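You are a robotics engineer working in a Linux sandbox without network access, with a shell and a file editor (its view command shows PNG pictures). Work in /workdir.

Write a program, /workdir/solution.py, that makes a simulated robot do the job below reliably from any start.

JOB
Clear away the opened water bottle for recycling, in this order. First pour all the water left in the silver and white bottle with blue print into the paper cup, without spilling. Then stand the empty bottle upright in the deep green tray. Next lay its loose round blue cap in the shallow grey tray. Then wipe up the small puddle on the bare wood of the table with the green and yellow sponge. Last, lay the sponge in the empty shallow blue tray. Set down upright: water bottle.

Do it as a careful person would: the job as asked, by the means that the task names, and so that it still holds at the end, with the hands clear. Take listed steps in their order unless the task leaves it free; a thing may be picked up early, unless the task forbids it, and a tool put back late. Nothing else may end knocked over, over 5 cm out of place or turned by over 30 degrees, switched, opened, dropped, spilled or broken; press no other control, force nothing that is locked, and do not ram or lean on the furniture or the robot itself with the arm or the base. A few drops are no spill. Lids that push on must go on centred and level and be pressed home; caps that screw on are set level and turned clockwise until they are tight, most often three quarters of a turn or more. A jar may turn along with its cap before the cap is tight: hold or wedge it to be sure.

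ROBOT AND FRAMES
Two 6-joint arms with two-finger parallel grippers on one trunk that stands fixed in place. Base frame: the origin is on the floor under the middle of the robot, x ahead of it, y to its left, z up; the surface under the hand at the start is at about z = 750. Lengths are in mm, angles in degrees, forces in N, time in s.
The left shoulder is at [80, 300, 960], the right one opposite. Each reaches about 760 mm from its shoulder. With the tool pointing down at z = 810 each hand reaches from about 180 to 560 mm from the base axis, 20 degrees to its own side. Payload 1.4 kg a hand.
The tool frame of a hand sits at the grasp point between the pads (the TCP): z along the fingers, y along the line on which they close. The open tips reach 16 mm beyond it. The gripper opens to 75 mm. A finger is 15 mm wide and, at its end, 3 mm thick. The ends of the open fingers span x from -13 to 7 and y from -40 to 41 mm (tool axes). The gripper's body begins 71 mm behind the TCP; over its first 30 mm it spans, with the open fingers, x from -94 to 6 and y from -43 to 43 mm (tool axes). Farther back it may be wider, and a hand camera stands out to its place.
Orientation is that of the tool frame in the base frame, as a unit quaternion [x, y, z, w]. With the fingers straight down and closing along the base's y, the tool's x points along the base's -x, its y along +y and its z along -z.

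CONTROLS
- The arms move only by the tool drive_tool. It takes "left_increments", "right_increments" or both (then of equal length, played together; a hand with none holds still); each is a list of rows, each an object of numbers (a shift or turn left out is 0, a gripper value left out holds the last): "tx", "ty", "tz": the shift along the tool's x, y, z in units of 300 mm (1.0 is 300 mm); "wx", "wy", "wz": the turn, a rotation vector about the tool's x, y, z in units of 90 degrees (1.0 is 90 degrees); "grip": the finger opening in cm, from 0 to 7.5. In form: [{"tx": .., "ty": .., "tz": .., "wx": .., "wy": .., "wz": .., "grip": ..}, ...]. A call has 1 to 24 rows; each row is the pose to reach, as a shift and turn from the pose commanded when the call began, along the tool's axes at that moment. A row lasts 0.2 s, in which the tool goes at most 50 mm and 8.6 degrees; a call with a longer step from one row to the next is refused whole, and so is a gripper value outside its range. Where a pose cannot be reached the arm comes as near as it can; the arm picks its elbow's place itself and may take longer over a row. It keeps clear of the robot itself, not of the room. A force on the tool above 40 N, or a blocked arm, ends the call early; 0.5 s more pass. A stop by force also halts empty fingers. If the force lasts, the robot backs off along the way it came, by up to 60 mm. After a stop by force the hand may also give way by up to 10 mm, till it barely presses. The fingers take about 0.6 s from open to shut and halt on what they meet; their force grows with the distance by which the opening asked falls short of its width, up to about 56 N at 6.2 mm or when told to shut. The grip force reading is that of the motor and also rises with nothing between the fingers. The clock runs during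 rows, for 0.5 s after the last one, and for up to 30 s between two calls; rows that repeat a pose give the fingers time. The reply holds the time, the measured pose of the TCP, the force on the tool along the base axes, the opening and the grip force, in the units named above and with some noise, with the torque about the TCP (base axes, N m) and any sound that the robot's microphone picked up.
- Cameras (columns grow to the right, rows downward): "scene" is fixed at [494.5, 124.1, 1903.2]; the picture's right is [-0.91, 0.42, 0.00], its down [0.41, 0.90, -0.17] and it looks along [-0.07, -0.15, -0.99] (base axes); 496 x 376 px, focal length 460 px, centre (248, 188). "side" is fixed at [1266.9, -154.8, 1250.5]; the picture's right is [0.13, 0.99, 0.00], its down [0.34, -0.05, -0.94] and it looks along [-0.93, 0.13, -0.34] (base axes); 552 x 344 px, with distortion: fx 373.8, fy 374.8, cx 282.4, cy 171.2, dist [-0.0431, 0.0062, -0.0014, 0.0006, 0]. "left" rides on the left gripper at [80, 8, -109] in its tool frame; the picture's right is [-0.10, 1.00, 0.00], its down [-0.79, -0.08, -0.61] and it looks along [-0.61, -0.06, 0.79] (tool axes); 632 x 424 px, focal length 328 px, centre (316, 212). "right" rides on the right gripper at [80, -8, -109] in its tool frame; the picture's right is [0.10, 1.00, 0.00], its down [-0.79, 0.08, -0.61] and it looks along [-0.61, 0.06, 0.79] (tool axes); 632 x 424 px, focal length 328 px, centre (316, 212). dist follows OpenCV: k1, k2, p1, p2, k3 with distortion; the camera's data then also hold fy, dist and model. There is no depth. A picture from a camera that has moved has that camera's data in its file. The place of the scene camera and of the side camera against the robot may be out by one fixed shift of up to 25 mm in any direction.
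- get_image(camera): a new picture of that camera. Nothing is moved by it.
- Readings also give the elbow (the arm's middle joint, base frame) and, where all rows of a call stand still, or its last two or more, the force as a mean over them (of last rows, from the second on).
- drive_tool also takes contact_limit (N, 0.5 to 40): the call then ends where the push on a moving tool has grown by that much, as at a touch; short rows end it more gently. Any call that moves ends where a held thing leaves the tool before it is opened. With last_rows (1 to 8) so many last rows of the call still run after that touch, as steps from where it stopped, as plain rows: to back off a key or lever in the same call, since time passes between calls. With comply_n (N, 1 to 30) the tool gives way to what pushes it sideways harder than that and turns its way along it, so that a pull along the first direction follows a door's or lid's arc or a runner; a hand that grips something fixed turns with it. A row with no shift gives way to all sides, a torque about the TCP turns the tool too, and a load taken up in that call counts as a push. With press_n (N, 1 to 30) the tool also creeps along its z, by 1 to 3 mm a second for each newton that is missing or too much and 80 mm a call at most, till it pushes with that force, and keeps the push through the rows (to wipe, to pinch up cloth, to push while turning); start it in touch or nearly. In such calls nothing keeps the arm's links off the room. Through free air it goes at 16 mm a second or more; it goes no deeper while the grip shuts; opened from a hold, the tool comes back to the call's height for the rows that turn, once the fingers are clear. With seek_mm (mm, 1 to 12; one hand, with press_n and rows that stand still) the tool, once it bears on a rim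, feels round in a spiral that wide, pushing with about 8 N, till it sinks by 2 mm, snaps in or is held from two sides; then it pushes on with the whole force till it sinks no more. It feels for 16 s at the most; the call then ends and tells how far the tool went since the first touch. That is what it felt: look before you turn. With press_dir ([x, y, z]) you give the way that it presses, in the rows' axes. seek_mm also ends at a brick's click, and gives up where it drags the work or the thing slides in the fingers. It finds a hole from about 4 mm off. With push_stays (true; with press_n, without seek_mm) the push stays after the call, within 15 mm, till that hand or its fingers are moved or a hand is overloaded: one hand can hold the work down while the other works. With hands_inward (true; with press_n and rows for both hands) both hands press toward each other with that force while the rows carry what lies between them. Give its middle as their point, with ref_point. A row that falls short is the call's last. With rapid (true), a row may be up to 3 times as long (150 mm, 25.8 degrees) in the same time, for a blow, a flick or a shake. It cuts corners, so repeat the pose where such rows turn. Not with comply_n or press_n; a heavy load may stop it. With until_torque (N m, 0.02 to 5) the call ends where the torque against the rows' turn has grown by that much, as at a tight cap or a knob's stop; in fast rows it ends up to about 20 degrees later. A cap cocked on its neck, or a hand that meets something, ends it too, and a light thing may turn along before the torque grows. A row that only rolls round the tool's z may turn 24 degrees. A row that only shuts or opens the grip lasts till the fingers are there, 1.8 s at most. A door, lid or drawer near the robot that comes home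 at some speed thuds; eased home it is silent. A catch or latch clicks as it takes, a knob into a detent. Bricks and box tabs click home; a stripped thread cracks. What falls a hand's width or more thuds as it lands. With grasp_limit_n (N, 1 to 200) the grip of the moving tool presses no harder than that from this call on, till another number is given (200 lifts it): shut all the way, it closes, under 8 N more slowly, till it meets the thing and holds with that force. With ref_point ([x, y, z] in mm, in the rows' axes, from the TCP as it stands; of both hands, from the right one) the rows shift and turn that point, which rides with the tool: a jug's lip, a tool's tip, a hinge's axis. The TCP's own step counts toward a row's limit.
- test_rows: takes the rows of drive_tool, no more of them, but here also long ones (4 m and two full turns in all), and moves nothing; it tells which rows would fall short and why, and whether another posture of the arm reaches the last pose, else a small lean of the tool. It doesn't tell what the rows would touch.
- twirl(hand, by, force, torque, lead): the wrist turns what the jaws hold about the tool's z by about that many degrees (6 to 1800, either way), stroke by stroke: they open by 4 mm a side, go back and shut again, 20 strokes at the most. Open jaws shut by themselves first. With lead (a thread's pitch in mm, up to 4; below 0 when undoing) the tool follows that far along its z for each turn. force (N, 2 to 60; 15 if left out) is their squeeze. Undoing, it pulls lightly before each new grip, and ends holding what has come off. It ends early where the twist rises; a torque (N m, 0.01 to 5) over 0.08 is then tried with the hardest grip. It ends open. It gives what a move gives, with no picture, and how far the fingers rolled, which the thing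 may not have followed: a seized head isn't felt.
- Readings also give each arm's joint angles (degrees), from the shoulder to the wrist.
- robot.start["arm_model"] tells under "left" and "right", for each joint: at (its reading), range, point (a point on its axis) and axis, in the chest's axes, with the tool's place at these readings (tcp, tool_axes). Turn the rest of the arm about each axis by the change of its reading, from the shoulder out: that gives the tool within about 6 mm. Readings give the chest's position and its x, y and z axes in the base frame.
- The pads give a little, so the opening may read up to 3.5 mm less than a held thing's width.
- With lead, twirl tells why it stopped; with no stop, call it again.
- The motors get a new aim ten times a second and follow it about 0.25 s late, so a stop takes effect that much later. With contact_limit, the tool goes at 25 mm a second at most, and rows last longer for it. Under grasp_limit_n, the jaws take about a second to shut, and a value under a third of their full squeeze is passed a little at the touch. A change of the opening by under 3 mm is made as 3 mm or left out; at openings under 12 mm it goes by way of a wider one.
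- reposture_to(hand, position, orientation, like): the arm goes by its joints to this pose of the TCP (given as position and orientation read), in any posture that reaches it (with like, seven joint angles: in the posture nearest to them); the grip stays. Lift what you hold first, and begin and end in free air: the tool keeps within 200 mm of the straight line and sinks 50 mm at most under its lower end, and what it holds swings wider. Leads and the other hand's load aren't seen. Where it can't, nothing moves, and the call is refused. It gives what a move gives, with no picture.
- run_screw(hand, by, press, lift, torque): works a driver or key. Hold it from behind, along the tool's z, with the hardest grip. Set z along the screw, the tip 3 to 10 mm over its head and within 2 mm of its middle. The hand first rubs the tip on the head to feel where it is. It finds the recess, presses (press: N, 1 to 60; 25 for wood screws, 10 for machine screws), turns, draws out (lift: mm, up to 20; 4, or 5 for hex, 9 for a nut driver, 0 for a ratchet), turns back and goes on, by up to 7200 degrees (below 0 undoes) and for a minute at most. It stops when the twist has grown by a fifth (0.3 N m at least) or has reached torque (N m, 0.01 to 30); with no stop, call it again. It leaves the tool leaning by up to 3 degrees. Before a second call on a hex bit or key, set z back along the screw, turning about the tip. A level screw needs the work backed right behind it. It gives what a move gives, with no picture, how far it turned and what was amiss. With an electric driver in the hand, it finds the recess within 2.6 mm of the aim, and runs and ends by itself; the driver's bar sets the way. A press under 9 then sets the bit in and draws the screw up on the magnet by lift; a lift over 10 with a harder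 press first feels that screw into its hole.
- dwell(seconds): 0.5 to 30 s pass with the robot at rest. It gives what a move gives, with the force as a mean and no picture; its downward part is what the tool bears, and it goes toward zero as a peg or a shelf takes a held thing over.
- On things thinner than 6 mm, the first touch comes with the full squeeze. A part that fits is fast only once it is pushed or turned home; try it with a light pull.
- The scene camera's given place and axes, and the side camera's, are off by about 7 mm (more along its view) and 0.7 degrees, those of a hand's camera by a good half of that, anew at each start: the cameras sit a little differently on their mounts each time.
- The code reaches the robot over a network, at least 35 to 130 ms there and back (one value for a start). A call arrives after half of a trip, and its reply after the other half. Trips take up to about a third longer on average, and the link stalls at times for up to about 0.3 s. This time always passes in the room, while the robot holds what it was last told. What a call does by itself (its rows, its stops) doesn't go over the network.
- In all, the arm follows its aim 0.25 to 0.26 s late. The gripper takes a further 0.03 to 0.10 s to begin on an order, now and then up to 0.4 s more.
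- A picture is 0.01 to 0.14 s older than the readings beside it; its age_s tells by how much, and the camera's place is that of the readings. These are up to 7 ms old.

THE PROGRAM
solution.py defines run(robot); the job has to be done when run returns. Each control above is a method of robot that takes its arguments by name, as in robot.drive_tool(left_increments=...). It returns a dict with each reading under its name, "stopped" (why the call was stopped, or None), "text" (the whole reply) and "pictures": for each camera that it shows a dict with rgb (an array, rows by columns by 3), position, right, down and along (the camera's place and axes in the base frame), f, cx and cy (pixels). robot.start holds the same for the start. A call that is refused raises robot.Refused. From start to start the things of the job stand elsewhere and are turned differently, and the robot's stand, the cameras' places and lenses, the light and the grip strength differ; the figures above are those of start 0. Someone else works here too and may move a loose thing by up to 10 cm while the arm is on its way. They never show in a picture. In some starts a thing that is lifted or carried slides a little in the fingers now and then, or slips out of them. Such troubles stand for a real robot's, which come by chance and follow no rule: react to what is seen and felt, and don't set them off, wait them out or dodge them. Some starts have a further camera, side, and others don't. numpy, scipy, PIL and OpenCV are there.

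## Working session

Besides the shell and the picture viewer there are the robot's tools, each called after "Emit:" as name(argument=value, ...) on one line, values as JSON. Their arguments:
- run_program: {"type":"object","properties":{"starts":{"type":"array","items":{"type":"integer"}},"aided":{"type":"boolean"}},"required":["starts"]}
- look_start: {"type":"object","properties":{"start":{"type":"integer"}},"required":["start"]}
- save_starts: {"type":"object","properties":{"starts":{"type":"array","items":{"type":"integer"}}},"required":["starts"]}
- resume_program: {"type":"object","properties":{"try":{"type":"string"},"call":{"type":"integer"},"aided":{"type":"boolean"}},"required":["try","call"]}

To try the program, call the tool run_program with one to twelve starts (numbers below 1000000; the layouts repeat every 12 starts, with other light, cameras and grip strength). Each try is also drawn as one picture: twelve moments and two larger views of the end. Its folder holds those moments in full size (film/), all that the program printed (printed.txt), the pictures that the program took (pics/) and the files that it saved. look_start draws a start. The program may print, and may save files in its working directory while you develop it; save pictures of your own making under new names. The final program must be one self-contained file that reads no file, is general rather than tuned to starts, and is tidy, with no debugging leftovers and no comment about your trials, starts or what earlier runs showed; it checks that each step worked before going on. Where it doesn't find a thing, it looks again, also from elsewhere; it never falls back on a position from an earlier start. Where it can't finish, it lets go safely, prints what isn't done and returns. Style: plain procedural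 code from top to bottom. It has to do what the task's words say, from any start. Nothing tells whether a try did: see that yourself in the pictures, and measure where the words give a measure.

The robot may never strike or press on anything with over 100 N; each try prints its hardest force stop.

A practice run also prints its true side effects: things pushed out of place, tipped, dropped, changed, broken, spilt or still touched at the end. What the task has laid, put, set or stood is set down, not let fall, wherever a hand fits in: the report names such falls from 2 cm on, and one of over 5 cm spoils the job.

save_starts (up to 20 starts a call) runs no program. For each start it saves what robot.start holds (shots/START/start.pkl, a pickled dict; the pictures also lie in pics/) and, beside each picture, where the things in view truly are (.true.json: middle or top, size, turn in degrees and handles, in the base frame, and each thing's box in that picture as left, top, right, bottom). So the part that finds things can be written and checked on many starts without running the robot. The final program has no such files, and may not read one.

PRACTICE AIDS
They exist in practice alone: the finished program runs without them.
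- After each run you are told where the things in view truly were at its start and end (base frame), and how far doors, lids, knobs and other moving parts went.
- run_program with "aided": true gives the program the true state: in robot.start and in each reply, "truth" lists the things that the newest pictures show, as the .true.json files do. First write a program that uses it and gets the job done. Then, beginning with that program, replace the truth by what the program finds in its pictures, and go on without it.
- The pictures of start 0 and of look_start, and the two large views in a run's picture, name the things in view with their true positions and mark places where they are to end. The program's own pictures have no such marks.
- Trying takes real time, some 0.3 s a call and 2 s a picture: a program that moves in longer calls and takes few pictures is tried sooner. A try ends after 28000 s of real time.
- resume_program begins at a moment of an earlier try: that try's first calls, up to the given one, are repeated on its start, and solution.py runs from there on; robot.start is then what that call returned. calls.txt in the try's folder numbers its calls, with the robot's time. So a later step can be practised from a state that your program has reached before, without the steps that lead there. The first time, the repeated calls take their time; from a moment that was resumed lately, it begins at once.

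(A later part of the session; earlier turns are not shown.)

Emit:
run_program(starts=[12,13,14,15,16,17,18,19,20,21,22,23], aided=true)

```text
start 12: the program ran to its end; ended at 44 s after 49 calls; force stops 0; side effects: sponge was laid on the spill, not wiped over it; picture: runs/005_start12/film.png
truly, at the start (base frame, mm): water can middle [579.0, 146.0, 840.0], turned -147.0 degrees; paper cup middle [475.0, 46.0, 806.0], turned -175.0 degrees; green dice tray top [531.0, 292.0, 752.0], turned -11.0 degrees; water can cap middle [410.0, -100.0, 758.0], turned -90.0 degrees; grey plate tray top [599.0, -306.0, 752.0], turned -94.0 degrees; sponge middle [390.0, -242.0, 766.0]; blue card tray top [421.0, -358.0, 752.0], turned 177.0 degrees; blue card tray middle [421.0, -358.0, 755.0], turned 87.0 degrees; green dice tray middle [531.0, 292.0, 764.0], turned -101.0 degrees; grey plate tray middle [599.0, -306.0, 756.0], turned 176.0 degrees; round power plug middle [710.0, -235.0, 755.0], turned 90.0 degrees; laminated guide board middle [707.0, 330.0, 752.0], turned 180.0 degrees; touchscreen wallet side button middle [681.0, -107.0, 757.0], slid to -0.0 (shut 0.0, open 0.0); white charging plug middle [711.0, -435.0, 754.0], turned 90.0 degrees; black touchscreen wallet middle [716.0, -137.0, 756.0], turned -169.0 degrees; chip card reader middle [700.0, -516.0, 771.0], turned -180.0 degrees
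truly, at the end (base frame, mm): water can middle [579.0, 146.0, 840.0], turned -147.0 degrees; paper cup middle [475.0, 46.0, 806.0], turned -175.0 degrees; green dice tray top [531.0, 292.0, 752.0], turned -11.0 degrees; water can cap middle [410.0, -100.0, 758.0], turned -90.0 degrees; grey plate tray top [599.0, -306.0, 752.0], turned -94.0 degrees; sponge middle [390.0, -242.0, 766.0]; blue card tray top [421.0, -358.0, 752.0], turned 177.0 degrees; blue card tray middle [421.0, -358.0, 755.0], turned 87.0 degrees; grey plate tray middle [599.0, -306.0, 756.0], turned 176.0 degrees
truly, parts that move: touchscreen wallet side button slides from 0 (shut) to 0 (open) mm: -0 at the start, -0 to -0 on the way, -0 at the end; spray bottle trigger turns from 0 (shut) to 20 (open) degrees: -0 at the start, -0 to -0 on the way, -0 at the end; cased miner fan turns from 0 (shut) to 360 (open) degrees: 0 at the start, 0 to 0 on the way, 0 at the end

start 13: the program ran to its end; ended at 44 s after 49 calls; force stops 0; side effects: sponge was laid on the spill, not wiped over it; picture: runs/005_start13/film.png
truly, at the start (base frame, mm): water can middle [443.0, 144.0, 840.0], turned 125.0 degrees; paper cup middle [579.0, 118.0, 806.0], turned -88.0 degrees; green dice tray top [485.0, 362.0, 752.0], turned -92.0 degrees; water can cap middle [410.0, 0.0, 758.0], turned -90.0 degrees; grey plate tray top [596.0, -233.0, 752.0], turned 97.0 degrees; sponge middle [393.0, -96.0, 766.0]; blue card tray top [464.0, -269.0, 752.0], turned -126.0 degrees; blue card tray middle [464.0, -269.0, 755.0], turned 144.0 degrees; green dice tray middle [485.0, 362.0, 764.0], turned 178.0 degrees; grey plate tray middle [596.0, -233.0, 756.0], turned 7.0 degrees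; white charging plug middle [711.0, -335.0, 754.0], turned 90.0 degrees; chip card reader middle [700.0, -416.0, 771.0], turned -180.0 degrees; spray bottle trigger middle [410.0, -638.0, 975.0], turned to -0.0 degrees (shut 0.0, open 20.0); laminated guide board middle [707.0, 430.0, 752.0], turned 180.0 degrees; rubber stamp middle [660.0, -530.0, 790.0], turned -90.0 degrees; round power plug middle [710.0, -135.0, 755.0], turned 90.0 degrees
truly, at the end (base frame, mm): water can middle [443.0, 144.0, 840.0], turned 125.0 degrees; paper cup middle [579.0, 118.0, 806.0], turned -88.0 degrees; green dice tray top [485.0, 362.0, 752.0], turned -92.0 degrees; water can cap middle [410.0, 0.0, 758.0], turned -90.0 degrees; grey plate tray top [596.0, -233.0, 752.0], turned 97.0 degrees; sponge middle [393.0, -96.0, 766.0]; blue card tray top [464.0, -269.0, 752.0], turned -126.0 degrees; blue card tray middle [464.0, -269.0, 755.0], turned 144.0 degrees; spray bottle trigger middle [410.0, -638.0, 975.0], turned to -0.0 degrees (shut 0.0, open 20.0); grey plate tray middle [596.0, -233.0, 756.0], turned 7.0 degrees; green dice tray middle [485.0, 362.0, 764.0], turned 178.0 degrees; spray bottle middle [410.0, -675.0, 885.0], turned -90.0 degrees
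truly, parts that move: spray bottle trigger turns from 0 (shut) to 20 (open) degrees: -0 at the start, -0 to -0 on the way, -0 at the end

start 14: the program ran to its end; ended at 45 s after 49 calls; force stops 0; side effects: sponge was laid on the spill, not wiped over it; picture: runs/005_start14/film.png
truly, at the start (base frame, mm): water can middle [547.0, 147.0, 840.0], turned 50.0 degrees; paper cup middle [507.0, -10.0, 806.0], turned 90.0 degrees; green dice tray top [447.0, 283.0, 752.0], turned 178.0 degrees; water can cap middle [360.0, -50.0, 758.0], turned -90.0 degrees; grey plate tray top [540.0, -250.0, 752.0], turned 0.0 degrees; sponge middle [374.0, -151.0, 766.0]; blue card tray top [379.0, -327.0, 752.0], turned -88.0 degrees; blue card tray middle [379.0, -327.0, 755.0], turned -178.0 degrees; green dice tray middle [447.0, 283.0, 764.0], turned 88.0 degrees; grey plate tray middle [540.0, -250.0, 756.0], turned -90.0 degrees; laminated guide board middle [657.0, 380.0, 752.0], turned 180.0 degrees; white charging plug middle [661.0, -385.0, 754.0], turned 90.0 degrees; round power plug middle [660.0, -185.0, 755.0], turned 90.0 degrees; chip card reader middle [650.0, -466.0, 771.0], turned -180.0 degrees; touchscreen wallet side button middle [631.0, -57.0, 757.0], slid to -0.0 (shut 0.0, open 0.0); black touchscreen wallet middle [666.0, -87.0, 756.0], turned -169.0 degrees
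truly, at the end (base frame, mm): water can middle [547.0, 147.0, 840.0], turned 50.0 degrees; paper cup middle [507.0, -10.0, 806.0], turned 90.0 degrees; green dice tray top [447.0, 283.0, 752.0], turned 178.0 degrees; water can cap middle [360.0, -50.0, 758.0], turned -90.0 degrees; grey plate tray top [540.0, -250.0, 752.0], turned 0.0 degrees; sponge middle [374.0, -151.0, 766.0]; blue card tray top [379.0, -327.0, 752.0], turned -88.0 degrees; blue card tray middle [379.0, -327.0, 755.0], turned -178.0 degrees; grey plate tray middle [540.0, -250.0, 756.0], turned -90.0 degrees; green dice tray middle [447.0, 283.0, 764.0], turned 88.0 degrees
truly, parts that move: touchscreen wallet side button slides from 0 (shut) to 0 (open) mm: -0 at the start, -0 to -0 on the way, -0 at the end; spray bottle trigger turns from 0 (shut) to 20 (open) degrees: -0 at the start, -0 to -0 on the way, -0 at the end; cased miner fan turns from 0 (shut) to 360 (open) degrees: 0 at the start, 0 to 0 on the way, 0 at the end

start 15: the program ran to its end; ended at 44 s after 49 calls; force stops 0; side effects: sponge was laid on the spill, not wiped over it; picture: runs/005_start15/film.png
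truly, at the start (base frame, mm): water can middle [442.0, 3.0, 840.0], turned -13.0 degrees; paper cup middle [594.0, -19.0, 806.0], turned 27.0 degrees; green dice tray top [459.0, 250.0, 752.0], turned -83.0 degrees; water can cap middle [410.0, -100.0, 758.0], turned -90.0 degrees; grey plate tray top [590.0, -300.0, 752.0], turned 0.0 degrees; sponge middle [430.0, -201.0, 766.0]; blue card tray top [416.0, -355.0, 752.0], turned 10.0 degrees; blue card tray middle [416.0, -355.0, 755.0], turned -80.0 degrees; green dice tray middle [459.0, 250.0, 764.0], turned -173.0 degrees; grey plate tray middle [590.0, -300.0, 756.0], turned -90.0 degrees; laminated guide board middle [707.0, 330.0, 752.0], turned 180.0 degrees; round power plug middle [710.0, -235.0, 755.0], turned 90.0 degrees; white charging plug middle [711.0, -435.0, 754.0], turned 90.0 degrees; black touchscreen wallet middle [716.0, -137.0, 756.0], turned -169.0 degrees; chip card reader middle [700.0, -516.0, 771.0], turned -180.0 degrees; steel punching block middle [730.0, 520.0, 761.0], turned 180.0 degrees
truly, at the end (base frame, mm): water can middle [442.0, 3.0, 840.0], turned -13.0 degrees; paper cup middle [594.0, -19.0, 806.0], turned 27.0 degrees; green dice tray top [459.0, 250.0, 752.0], turned -83.0 degrees; water can cap middle [410.0, -100.0, 758.0], turned -90.0 degrees; grey plate tray top [590.0, -300.0, 752.0], turned 0.0 degrees; sponge middle [430.0, -201.0, 766.0]; blue card tray top [416.0, -355.0, 752.0], turned 10.0 degrees; blue card tray middle [416.0, -355.0, 755.0], turned -80.0 degrees; grey plate tray middle [590.0, -300.0, 756.0], turned -90.0 degrees
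truly, parts that move: spray bottle trigger turns from 0 (shut) to 20 (open) degrees: -0 at the start, -0 to -0 on the way, -0 at the end

start 16: the program ran to its end; ended at 47 s after 49 calls; force stops 0; side effects: sponge was laid on the spill, not wiped over it; picture: runs/005_start16/film.png
truly, at the start (base frame, mm): water can middle [513.0, 222.0, 840.0], turned -108.0 degrees; paper cup middle [526.0, 63.0, 806.0], turned 114.0 degrees; green dice tray top [453.0, 364.0, 752.0], turned 87.0 degrees; water can cap middle [410.0, 0.0, 758.0], turned -90.0 degrees; grey plate tray top [587.0, -300.0, 752.0], turned 3.0 degrees; sponge middle [407.0, -127.0, 766.0]; blue card tray top [443.0, -319.0, 752.0], turned -73.0 degrees; blue card tray middle [443.0, -319.0, 755.0], turned -163.0 degrees; green dice tray middle [453.0, 364.0, 764.0], turned -3.0 degrees; grey plate tray middle [587.0, -300.0, 756.0], turned -87.0 degrees; white charging plug middle [711.0, -335.0, 754.0], turned 90.0 degrees; chip card reader middle [700.0, -416.0, 771.0], turned -180.0 degrees; spray bottle trigger middle [410.0, -638.0, 975.0], turned to -0.0 degrees (shut 0.0, open 20.0); laminated guide board middle [707.0, 430.0, 752.0], turned 180.0 degrees; rubber stamp middle [660.0, -530.0, 790.0], turned -90.0 degrees; round power plug middle [710.0, -135.0, 755.0], turned 90.0 degrees
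truly, at the end (base frame, mm): water can middle [513.0, 222.0, 840.0], turned -108.0 degrees; paper cup middle [526.0, 63.0, 806.0], turned 114.0 degrees; green dice tray top [453.0, 364.0, 752.0], turned 87.0 degrees; water can cap middle [410.0, 0.0, 758.0], turned -90.0 degrees; grey plate tray top [587.0, -300.0, 752.0], turned 3.0 degrees; sponge middle [407.0, -127.0, 766.0]; blue card tray top [443.0, -319.0, 752.0], turned -73.0 degrees; blue card tray middle [443.0, -319.0, 755.0], turned -163.0 degrees; spray bottle trigger middle [410.0, -638.0, 975.0], turned to -0.0 degrees (shut 0.0, open 20.0); grey plate tray middle [587.0, -300.0, 756.0], turned -87.0 degrees; green dice tray middle [453.0, 364.0, 764.0], turned -3.0 degrees; spray bottle middle [410.0, -675.0, 885.0], turned -90.0 degrees
truly, parts that move: spray bottle trigger turns from 0 (shut) to 20 (open) degrees: -0 at the start, -0 to -0 on the way, -0 at the end; cased miner fan turns from 0 (shut) to 360 (open) degrees: 0 at the start, 0 to 0 on the way, 0 at the end; touchscreen wallet side button slides from 0 (shut) to 0 (open) mm: -0 at the start, -0 to -0 on the way, -0 at the end

start 17: the program ran to its end; ended at 42 s after 45 calls; force stops 0; side effects: sponge was laid on the spill, not wiped over it; picture: runs/005_start17/film.png
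truly, at the start (base frame, mm): water can middle [421.0, 177.0, 840.0], turned -29.0 degrees; paper cup middle [553.0, -1.0, 806.0], turned 1.0 degrees; green dice tray top [438.0, 396.0, 752.0], turned 45.0 degrees; water can cap middle [410.0, -50.0, 758.0], turned -90.0 degrees; grey plate tray top [600.0, -264.0, 752.0], turned 96.0 degrees; sponge middle [454.0, -245.0, 766.0]; blue card tray top [557.0, -401.0, 752.0], turned 88.0 degrees; green dice tray middle [438.0, 396.0, 764.0], turned -45.0 degrees; blue card tray middle [557.0, -401.0, 755.0], turned -2.0 degrees; grey plate tray middle [600.0, -264.0, 756.0], turned 6.0 degrees; laminated guide board middle [707.0, 380.0, 752.0], turned 180.0 degrees; white charging plug middle [711.0, -385.0, 754.0], turned 90.0 degrees; round power plug middle [710.0, -185.0, 755.0], turned 90.0 degrees; chip card reader middle [700.0, -466.0, 771.0], turned -180.0 degrees; spray bottle trigger middle [410.0, -688.0, 975.0], turned to -0.0 degrees (shut 0.0, open 20.0); rubber stamp middle [660.0, -580.0, 790.0], turned -90.0 degrees
truly, at the end (base frame, mm): water can middle [421.0, 177.0, 840.0], turned -29.0 degrees; paper cup middle [553.0, -1.0, 806.0], turned 1.0 degrees; green dice tray top [438.0, 396.0, 752.0], turned 45.0 degrees; water can cap middle [410.0, -50.0, 758.0], turned -90.0 degrees; grey plate tray top [600.0, -264.0, 752.0], turned 96.0 degrees; sponge middle [454.0, -245.0, 766.0]; blue card tray top [557.0, -401.0, 752.0], turned 88.0 degrees; blue card tray middle [557.0, -401.0, 755.0], turned -2.0 degrees; green dice tray middle [438.0, 396.0, 764.0], turned -45.0 degrees; grey plate tray middle [600.0, -264.0, 756.0], turned 6.0 degrees; spray bottle trigger middle [410.0, -688.0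, 975.0], turned to -0.0 degrees (shut 0.0, open 20.0)
truly, parts that move: spray bottle trigger turns from 0 (shut) to 20 (open) degrees: -0 at the start, -0 to -0 on the way, -0 at the end

start 18: the program ran to its end; ended at 45 s after 49 calls; force stops 0; side effects: sponge was laid on the spill, not wiped over it; picture: runs/005_start18/film.png
truly, at the start (base frame, mm): water can middle [449.0, 90.0, 840.0], turned 64.0 degrees; paper cup middle [599.0, 23.0, 806.0], turned -50.0 degrees; green dice tray top [456.0, 302.0, 752.0], turned -177.0 degrees; water can cap middle [410.0, -100.0, 758.0], turned -90.0 degrees; grey plate tray top [594.0, -363.0, 752.0], turned 100.0 degrees; sponge middle [445.0, -260.0, 766.0]; blue card tray top [446.0, -433.0, 752.0], turned -144.0 degrees; green dice tray middle [456.0, 302.0, 764.0], turned 93.0 degrees; blue card tray middle [446.0, -433.0, 755.0], turned 127.0 degrees; grey plate tray middle [594.0, -363.0, 756.0], turned 10.0 degrees; laminated guide board middle [707.0, 330.0, 752.0], turned 180.0 degrees; round power plug middle [710.0, -235.0, 755.0], turned 90.0 degrees; white charging plug middle [711.0, -435.0, 754.0], turned 90.0 degrees; black touchscreen wallet middle [716.0, -137.0, 756.0], turned -169.0 degrees; chip card reader middle [700.0, -516.0, 771.0], turned -180.0 degrees; steel punching block middle [730.0, 520.0, 761.0], turned 180.0 degrees
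truly, at the end (base frame, mm): water can middle [449.0, 90.0, 840.0], turned 64.0 degrees; paper cup middle [599.0, 23.0, 806.0], turned -50.0 degrees; green dice tray top [456.0, 302.0, 752.0], turned -177.0 degrees; water can cap middle [410.0, -100.0, 758.0], turned -90.0 degrees; grey plate tray top [594.0, -363.0, 752.0], turned 100.0 degrees; sponge middle [445.0, -260.0, 766.0]; blue card tray top [446.0, -433.0, 752.0], turned -144.0 degrees; blue card tray middle [446.0, -433.0, 755.0], turned 127.0 degrees; grey plate tray middle [594.0, -363.0, 756.0], turned 10.0 degrees; green dice tray middle [456.0, 302.0, 764.0], turned 93.0 degrees
truly, parts that move: spray bottle trigger turns from 0 (shut) to 20 (open) degrees: -0 at the start, -0 to -0 on the way, -0 at the end

start 19: the program ran to its end; ended at 42 s after 49 calls; force stops 0; side effects: sponge was laid on the spill, not wiped over it; picture: runs/005_start19/film.png
truly, at the start (base frame, mm): water can middle [420.0, 127.0, 840.0], turned 170.0 degrees; paper cup middle [450.0, 21.0, 806.0], turned 162.0 degrees; green dice tray top [411.0, 397.0, 752.0], turned 131.0 degrees; water can cap middle [360.0, -50.0, 758.0], turned -90.0 degrees; grey plate tray top [540.0, -250.0, 752.0], turned 0.0 degrees; sponge middle [340.0, -156.0, 766.0]; blue card tray top [495.0, -380.0, 752.0], turned -178.0 degrees; green dice tray middle [411.0, 397.0, 764.0], turned 41.0 degrees; blue card tray middle [495.0, -380.0, 755.0], turned 92.0 degrees; grey plate tray middle [540.0, -250.0, 756.0], turned -90.0 degrees; laminated guide board middle [657.0, 380.0, 752.0], turned 180.0 degrees; white charging plug middle [661.0, -385.0, 754.0], turned 90.0 degrees; round power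 plug middle [660.0, -185.0, 755.0], turned 90.0 degrees; chip card reader middle [650.0, -466.0, 771.0], turned -180.0 degrees; touchscreen wallet side button middle [631.0, -57.0, 757.0], slid to -0.0 (shut 0.0, open 0.0); rubber stamp middle [610.0, -580.0, 790.0], turned -90.0 degrees
truly, at the end (base frame, mm): water can middle [420.0, 127.0, 840.0], turned 170.0 degrees; paper cup middle [450.0, 21.0, 806.0], turned 162.0 degrees; green dice tray top [411.0, 397.0, 752.0], turned 131.0 degrees; water can cap middle [360.0, -50.0, 758.0], turned -90.0 degrees; grey plate tray top [540.0, -250.0, 752.0], turned 0.0 degrees; sponge middle [340.0, -156.0, 766.0]; blue card tray top [495.0, -380.0, 752.0], turned -178.0 degrees; blue card tray middle [495.0, -380.0, 755.0], turned 92.0 degrees; green dice tray middle [411.0, 397.0, 764.0], turned 41.0 degrees; grey plate tray middle [540.0, -250.0, 756.0], turned -90.0 degrees
truly, parts that move: touchscreen wallet side button slides from 0 (shut) to 0 (open) mm: -0 at the start, -0 to -0 on the way, -0 at the end; spray bottle trigger turns from 0 (shut) to 20 (open) degrees: -0 at the start, -0 to -0 on the way, -0 at the end

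start 20: the program ran to its end; ended at 45 s after 49 calls; force stops 0; side effects: sponge was laid on the spill, not wiped over it; picture: runs/005_start20/film.png
truly, at the start (base frame, mm): water can middle [482.0, 174.0, 840.0], turned 135.0 degrees; paper cup middle [545.0, 53.0, 806.0], turned 20.0 degrees; green dice tray top [534.0, 339.0, 752.0], turned -91.0 degrees; water can cap middle [410.0, 0.0, 758.0], turned -90.0 degrees; grey plate tray top [546.0, -197.0, 752.0], turned 11.0 degrees; sponge middle [384.0, -151.0, 766.0]; blue card tray top [448.0, -356.0, 752.0], turned -91.0 degrees; blue card tray middle [448.0, -356.0, 755.0], turned 179.0 degrees; green dice tray middle [534.0, 339.0, 764.0], turned 179.0 degrees; grey plate tray middle [546.0, -197.0, 756.0], turned -79.0 degrees; white charging plug middle [711.0, -335.0, 754.0], turned 90.0 degrees; chip card reader middle [700.0, -416.0, 771.0], turned -180.0 degrees; laminated guide board middle [707.0, 430.0, 752.0], turned 180.0 degrees; rubber stamp middle [660.0, -530.0, 790.0], turned -90.0 degrees; round power plug middle [710.0, -135.0, 755.0], turned 90.0 degrees; spray bottle middle [410.0, -675.0, 885.0], turned -90.0 degrees
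truly, at the end (base frame, mm): water can middle [482.0, 174.0, 840.0], turned 135.0 degrees; paper cup middle [545.0, 53.0, 806.0], turned 20.0 degrees; green dice tray top [534.0, 339.0, 752.0], turned -91.0 degrees; water can cap middle [410.0, 0.0, 758.0], turned -90.0 degrees; grey plate tray top [546.0, -197.0, 752.0], turned 11.0 degrees; sponge middle [384.0, -151.0, 766.0]; blue card tray top [448.0, -356.0, 752.0], turned -91.0 degrees; blue card tray middle [448.0, -356.0, 755.0], turned 179.0 degrees; grey plate tray middle [546.0, -197.0, 756.0], turned -79.0 degrees; spray bottle middle [410.0, -675.0, 885.0], turned -90.0 degrees
truly, parts that move: spray bottle trigger turns from 0 (shut) to 20 (open) degrees: -0 at the start, -0 to -0 on the way, -0 at the end

start 21: the program ran to its end; ended at 47 s after 49 calls; force stops 0; side effects: sponge was laid on the spill, not wiped over it; picture: runs/005_start21/film.png
truly, at the start (base frame, mm): water can middle [530.0, 165.0, 840.0], turned 99.0 degrees; paper cup middle [489.0, 0.0, 806.0], turned -21.0 degrees; green dice tray top [465.0, 326.0, 752.0], turned 26.0 degrees; water can cap middle [360.0, -50.0, 758.0], turned -90.0 degrees; grey plate tray top [542.0, -282.0, 752.0], turned -91.0 degrees; sponge middle [382.0, -209.0, 766.0]; blue card tray top [400.0, -425.0, 752.0], turned 105.0 degrees; green dice tray middle [465.0, 326.0, 764.0], turned -64.0 degrees; blue card tray middle [400.0, -425.0, 755.0], turned 15.0 degrees; grey plate tray middle [542.0, -282.0, 756.0], turned 179.0 degrees; laminated guide board middle [657.0, 380.0, 752.0], turned 180.0 degrees; white charging plug middle [661.0, -385.0, 754.0], turned 90.0 degrees; round power plug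 middle [660.0, -185.0, 755.0], turned 90.0 degrees; chip card reader middle [650.0, -466.0, 771.0], turned -180.0 degrees; touchscreen wallet side button middle [631.0, -57.0, 757.0], slid to -0.0 (shut 0.0, open 0.0); black touchscreen wallet middle [666.0, -87.0, 756.0], turned -169.0 degrees
truly, at the end (base frame, mm): water can middle [530.0, 165.0, 840.0], turned 99.0 degrees; paper cup middle [489.0, 0.0, 806.0], turned -21.0 degrees; green dice tray top [465.0, 326.0, 752.0], turned 26.0 degrees; water can cap middle [360.0, -50.0, 758.0], turned -90.0 degrees; grey plate tray top [542.0, -282.0, 752.0], turned -91.0 degrees; sponge middle [382.0, -209.0, 766.0]; blue card tray top [400.0, -425.0, 752.0], turned 105.0 degrees; blue card tray middle [400.0, -425.0, 755.0], turned 15.0 degrees; grey plate tray middle [542.0, -282.0, 756.0], turned 179.0 degrees; spray bottle trigger middle [360.0, -688.0, 975.0], turned to -0.0 degrees (shut 0.0, open 20.0); green dice tray middle [465.0, 326.0, 764.0], turned -64.0 degrees
truly, parts that move: touchscreen wallet side button slides from 0 (shut) to 0 (open) mm: -0 at the start, -0 to -0 on the way, -0 at the end; spray bottle trigger turns from 0 (shut) to 20 (open) degrees: -0 at the start, -0 to -0 on the way, -0 at the end; cased miner fan turns from 0 (shut) to 360 (open) degrees: 0 at the start, 0 to 0 on the way, 0 at the end

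start 22: the program ran to its end; ended at 46 s after 49 calls; force stops 0; side effects: sponge was laid on the spill, not wiped over it; picture: runs/005_start22/film.png
truly, at the start (base frame, mm): water can middle [555.0, 178.0, 840.0], turned 90.0 degrees; paper cup middle [499.0, 67.0, 806.0], turned -18.0 degrees; green dice tray top [439.0, 357.0, 752.0], turned 99.0 degrees; water can cap middle [410.0, 0.0, 758.0], turned -90.0 degrees; grey plate tray top [590.0, -200.0, 752.0], turned 0.0 degrees; sponge middle [405.0, -127.0, 766.0]; blue card tray top [449.0, -270.0, 752.0], turned 68.0 degrees; blue card tray middle [449.0, -270.0, 755.0], turned -22.0 degrees; green dice tray middle [439.0, 357.0, 764.0], turned 9.0 degrees; grey plate tray middle [590.0, -200.0, 756.0], turned -90.0 degrees; white charging plug middle [711.0, -335.0, 754.0], turned 90.0 degrees; chip card reader middle [700.0, -416.0, 771.0], turned -180.0 degrees; spray bottle trigger middle [410.0, -638.0, 975.0], turned to -0.0 degrees (shut 0.0, open 20.0); laminated guide board middle [707.0, 430.0, 752.0], turned 180.0 degrees; rubber stamp middle [660.0, -530.0, 790.0], turned -90.0 degrees; round power plug middle [710.0, -135.0, 755.0], turned 90.0 degrees
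truly, at the end (base frame, mm): water can middle [555.0, 178.0, 840.0], turned 90.0 degrees; paper cup middle [499.0, 67.0, 806.0], turned -18.0 degrees; green dice tray top [439.0, 357.0, 752.0], turned 99.0 degrees; water can cap middle [410.0, 0.0, 758.0], turned -90.0 degrees; grey plate tray top [590.0, -200.0, 752.0], turned 0.0 degrees; sponge middle [405.0, -127.0, 766.0]; blue card tray top [449.0, -270.0, 752.0], turned 68.0 degrees; blue card tray middle [449.0, -270.0, 755.0], turned -22.0 degrees; spray bottle trigger middle [410.0, -638.0, 975.0], turned to -0.0 degrees (shut 0.0, open 20.0); green dice tray middle [439.0, 357.0, 764.0], turned 9.0 degrees; grey plate tray middle [590.0, -200.0, 756.0], turned -90.0 degrees; spray bottle middle [410.0, -675.0, 885.0], turned -90.0 degrees
truly, parts that move: spray bottle trigger turns from 0 (shut) to 20 (open) degrees: -0 at the start, -0 to -0 on the way, -0 at the end; cased miner fan turns from 0 (shut) to 360 (open) degrees: 0 at the start, 0 to 0 on the way, 0 at the end; touchscreen wallet side button slides from 0 (shut) to 0 (open) mm: -0 at the start, -0 to -0 on the way, -0 at the end

start 23: the program ran to its end; ended at 44 s after 49 calls; force stops 0; side effects: sponge was laid on the spill, not wiped over it; picture: runs/005_start23/film.png
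truly, at the start (base frame, mm): water can middle [546.0, 230.0, 840.0], turned -78.0 degrees; paper cup middle [511.0, 108.0, 806.0], turned 11.0 degrees; green dice tray top [419.0, 439.0, 752.0], turned -137.0 degrees; water can cap middle [360.0, 0.0, 758.0], turned -90.0 degrees; grey plate tray top [548.0, -220.0, 752.0], turned 2.0 degrees; sponge middle [354.0, -125.0, 766.0]; blue card tray top [385.0, -329.0, 752.0], turned -169.0 degrees; blue card tray middle [385.0, -329.0, 755.0], turned 102.0 degrees; green dice tray middle [419.0, 439.0, 764.0], turned 133.0 degrees; grey plate tray middle [548.0, -220.0, 756.0], turned -88.0 degrees; white charging plug middle [661.0, -335.0, 754.0], turned 90.0 degrees; chip card reader middle [650.0, -416.0, 771.0], turned -180.0 degrees; laminated guide board middle [657.0, 430.0, 752.0], turned 180.0 degrees; rubber stamp middle [610.0, -530.0, 790.0], turned -90.0 degrees; round power plug middle [660.0, -135.0, 755.0], turned 90.0 degrees; spray bottle middle [360.0, -675.0, 885.0], turned -90.0 degrees
truly, at the end (base frame, mm): water can middle [546.0, 230.0, 840.0], turned -78.0 degrees; paper cup middle [511.0, 108.0, 806.0], turned 11.0 degrees; green dice tray top [419.0, 439.0, 752.0], turned -137.0 degrees; water can cap middle [360.0, 0.0, 758.0], turned -90.0 degrees; grey plate tray top [548.0, -220.0, 752.0], turned 2.0 degrees; sponge middle [354.0, -125.0, 766.0]; blue card tray top [385.0, -329.0, 752.0], turned -169.0 degrees; blue card tray middle [385.0, -329.0, 755.0], turned 102.0 degrees; green dice tray middle [419.0, 439.0, 764.0], turned 133.0 degrees; grey plate tray middle [548.0, -220.0, 756.0], turned -88.0 degrees; spray bottle middle [360.0, -675.0, 885.0], turned -90.0 degrees
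truly, parts that move: spray bottle trigger turns from 0 (shut) to 20 (open) degrees: -0 at the start, -0 to -0 on the way, -0 at the end; cased miner fan turns from 0 (shut) to 360 (open) degrees: 0 at the start, 0 to 0 on the way, 0 at the end
```

```bash
cd /workdir; ls; ls dev runs; cat mont.py; cat dev/kin.py; cat dev/mot.py; cat mk.sh
```

```text
dev
mk.sh
mont.py
pics
runs
shots
solution.py
start0
dev:
camerr.py
e1.py
e2.py
e3.py
fit0.py
kin.py
mot.py
reach.py
reach2.py
tips.py

runs:
002_start0
003_start0
004_start0
005_start12
005_start13
005_start14
005_start15
005_start16
005_start17
005_start18
005_start19
005_start20
005_start21
005_start22
005_start23
import sys, pickle, numpy as np, cv2
from PIL import Image
def mont(imgs, cols, scale=1.0, labels=None):
    h=max(i.shape[0] for i in imgs); w=max(i.shape[1] for i in imgs)
    rows=(len(imgs)+cols-1)//cols
    H,W=int(h*scale),int(w*scale)
    out=np.zeros((rows*H,cols*W,3),np.uint8)
    for k,i in enumerate(imgs):
        j=cv2.resize(i,None,fx=scale,fy=scale,interpolation=cv2.INTER_CUBIC if scale>1 else cv2.INTER_AREA)[:H,:W].copy()
        if labels: cv2.putText(j,str(labels[k]),(4,18),0,0.6,(255,0,255),2)
        out[(k//cols)*H:(k//cols)*H+j.shape[0],(k%cols)*W:(k%cols)*W+j.shape[1]]=j
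    return out
def load(s): return pickle.load(open(f'/workdir/shots/{s}/start.pkl','rb'))
def log(run): return pickle.load(open(f'/workdir/runs/{run}/log.pkl','rb'))
def gam(x,g=0.6): return (255*(x/255.)**g).astype(np.uint8)
import json
def truth(s):
    T={}
    for c in ('scene','left','right','side'):
        try: t=json.load(open(f'/workdir/shots/{s}/pics/000_{c}.true.json'))
        except: continue
        for x in t['things']:
            if 'centre' in x: T[x['name']]=x
    return T
import numpy as np
from scipy.spatial.transform import Rotation as Rot
SIDE={'left':1.0,'right':-1.0}
UPPER,FORE,KINK,LINK=264.0,252.2,13.77,74.0
WRIST=np.array([-44.0,0,-166.3])
LOW=np.array([-148,-88,2,-88,2,-118.0]); HIGH=np.array([173,118,175,88,178,118.0])
def turn(axis,deg):
    a=np.asarray(axis,float); return Rot.from_rotvec(a/np.linalg.norm(a)*np.radians(deg)).as_matrix()
def tool(yaw,pitch,roll=0):
    """fingers point along azimuth yaw, pitch below horizontal; camera underneath"""
    base=np.array([[0,0,1.],[0,1,0],[-1,0,0]])
    return turn([0,0,1],yaw)@turn([0,1,0],pitch)@base@turn([0,0,1],roll)
def joints(hand,p,R):
    s=SIDE[hand]
    w=p+R@WRIST-[60,300*s,960]
    az=np.arctan2(w[1],w[0]); out=np.array([np.cos(az),np.sin(az),0]); n=np.array([-out[1],out[0],0])
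    z=R[:,2]
    t3=np.arctan2(z@out,z[2])%(2*np.pi)
    if t3>1.6*np.pi: t3-=2*np.pi
    link=out*np.sin(t3)+np.array([0,0,np.cos(t3)])
    j5=90+s*np.degrees(np.arcsin(np.clip(z@n,-1,1)))
    x0=np.cross(n,link)
    j6=s*np.degrees(np.arctan2(x0@R[:,1],x0@R[:,0]))
    r,h=w@out-20-LINK*np.sin(t3),w[2]-LINK*np.cos(t3)
    d=np.hypot(r,h)
    c=(d*d-UPPER**2-FORE**2)/(2*UPPER*FORE)
    if abs(c)>1: return None
    bend=np.arccos(c)
    j2=np.degrees(np.arctan2(r,h)-np.arctan2(FORE*np.sin(bend),UPPER+FORE*np.cos(bend)))
    j3=np.degrees(bend)+KINK
    return np.array([-s*np.degrees(az),j2,j3,np.degrees(t3)-j2-j3,j5,j6])
def margin(hand,p,R):
    q=joints(hand,p,R)
    if q is None: return -99
    return min((q-LOW).min(),(HIGH-q).min(),q[2]-KINK-15)
def fk(model,q7):
    T=np.eye(4)
    for a,ax,pt,q in zip(model['at'],model['axis'],model['point'],q7):
        if np.linalg.norm(ax)==0: continue
        R=turn(ax,q-a); M=np.eye(4); M[:3,:3]=R; M[:3,3]=np.array(pt)-R@pt; T=T@M
    return T[:3,:3]@model['tcp']+T[:3,3]+[0,0,960],T[:3,:3]@np.array(model['tool_axes']).T
def forward(hand,q):
    s=SIDE[hand]; az=-s*q[0]
    t=np.radians([q[1],q[1]+q[2]-KINK,q[1]+q[2]+q[3]]); L=np.array([UPPER,FORE,LINK])
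    Z=turn([0,0,1],az)
    w=np.array([60,300*s,960])+Z@[20+L@np.sin(t),0,L@np.cos(t)]
    R=Z@turn([0,1,0],np.degrees(t[2]))@turn([1,0,0],-s*(q[4]-90))@turn([0,0,1],-s*q[5])
    return w-R@WRIST,R
S={}
def note(r):
    if 'left_position' in r: S['now']=r
    if r.get('truth'): S.setdefault('truth',{}).update({t['name']:t for t in r['truth'] if 'centre' in t})
    return r
def pose(hand):
    r=S['now']; return np.array(r[hand+'_position']),Rot.from_quat(r[hand+'_orientation']).as_matrix()
def angle(A,B): return np.degrees(Rot.from_matrix(A.T@B).magnitude())
def line(a,b,mm=35,deg=7):
    n=int(max(1,np.ceil(np.linalg.norm(b[0]-a[0])/mm),np.ceil(angle(a[1],b[1])/deg)))
    w=Rot.from_matrix(a[1].T@b[1]).as_rotvec()
    return [(a[0]+(b[0]-a[0])*k/n,a[1]@Rot.from_rotvec(w*k/n).as_matrix()) for k in range(1,n+1)]
def play(hand,path,grip=None,**opt):
    ref=pose(hand)
    for i in range(0,len(path),24):
        rows=[]
        for p,R in path[i:i+24]:
            t=ref[1].T@(p-ref[0])/300; w=Rot.from_matrix(ref[1].T@R).as_rotvec()/(np.pi/2)
            row=dict(zip(('tx','ty','tz','wx','wy','wz'),map(float,[*t,*w])))
            if grip is not None: row['grip']=grip/10
            rows.append(row)
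        r=note(S['robot'].drive_tool(**{hand+'_increments':rows},**opt))
        ref=path[i:i+24][-1]
        if r['stopped']:
            print('STOP',hand,r['stopped']); return r
    return r
def go(hand,p,R,mm=35,deg=7,**opt):
    return play(hand,line(pose(hand),(np.array(p,float),R),mm,deg),**opt)
def swing(hand,p,R,mm=35,deg=7,**opt):
    a=pose(hand); qa=joints(hand,*a); qb=joints(hand,np.array(p,float),R)
    assert qb is not None and (qb>LOW).all() and (qb<HIGH).all(),(hand,p,qb)
    n=2
    while True:
        path=[forward(hand,qa+(qb-qa)*k/n) for k in range(n+1)]
        if all(np.linalg.norm(u[0]-v[0])<mm and angle(u[1],v[1])<deg for u,v in zip(path,path[1:])): break
        n+=1
    return play(hand,path[1:],**opt)
def snap(cam,tag):
    r=note(S['robot'].get_image(camera=cam)); pic=r['pictures'][cam]
    S.setdefault('log',[]).append((tag,cam,pic,{k:v for k,v in S['now'].items() if k not in('pictures','text')},dict(S.get('truth',{}))))
    return pic
def dump():
    import pickle; pickle.dump(S.get('log',[]),open('log.pkl','wb'))
def show(hand,p=None,R=None,tag=''):
    a=pose(hand); r=S['now']
    print(tag,hand,'t',r['time_s'],'pos',a[0].round(1),'err',None if p is None else (a[0]-p).round(1),None if R is None else np.degrees(Rot.from_matrix(a[1]@R.T).as_rotvec()).round(1),'F',r[hand+'_wrist_force'],'T',r[hand+'_torque'],'w',r[hand+'_grip_width'],r[hand+'_finger_force'],'q',r[hand+'_joint angles'])
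#!/bin/bash
cd /workdir; cat dev/kin.py dev/mot.py "$@" > solution.py
```

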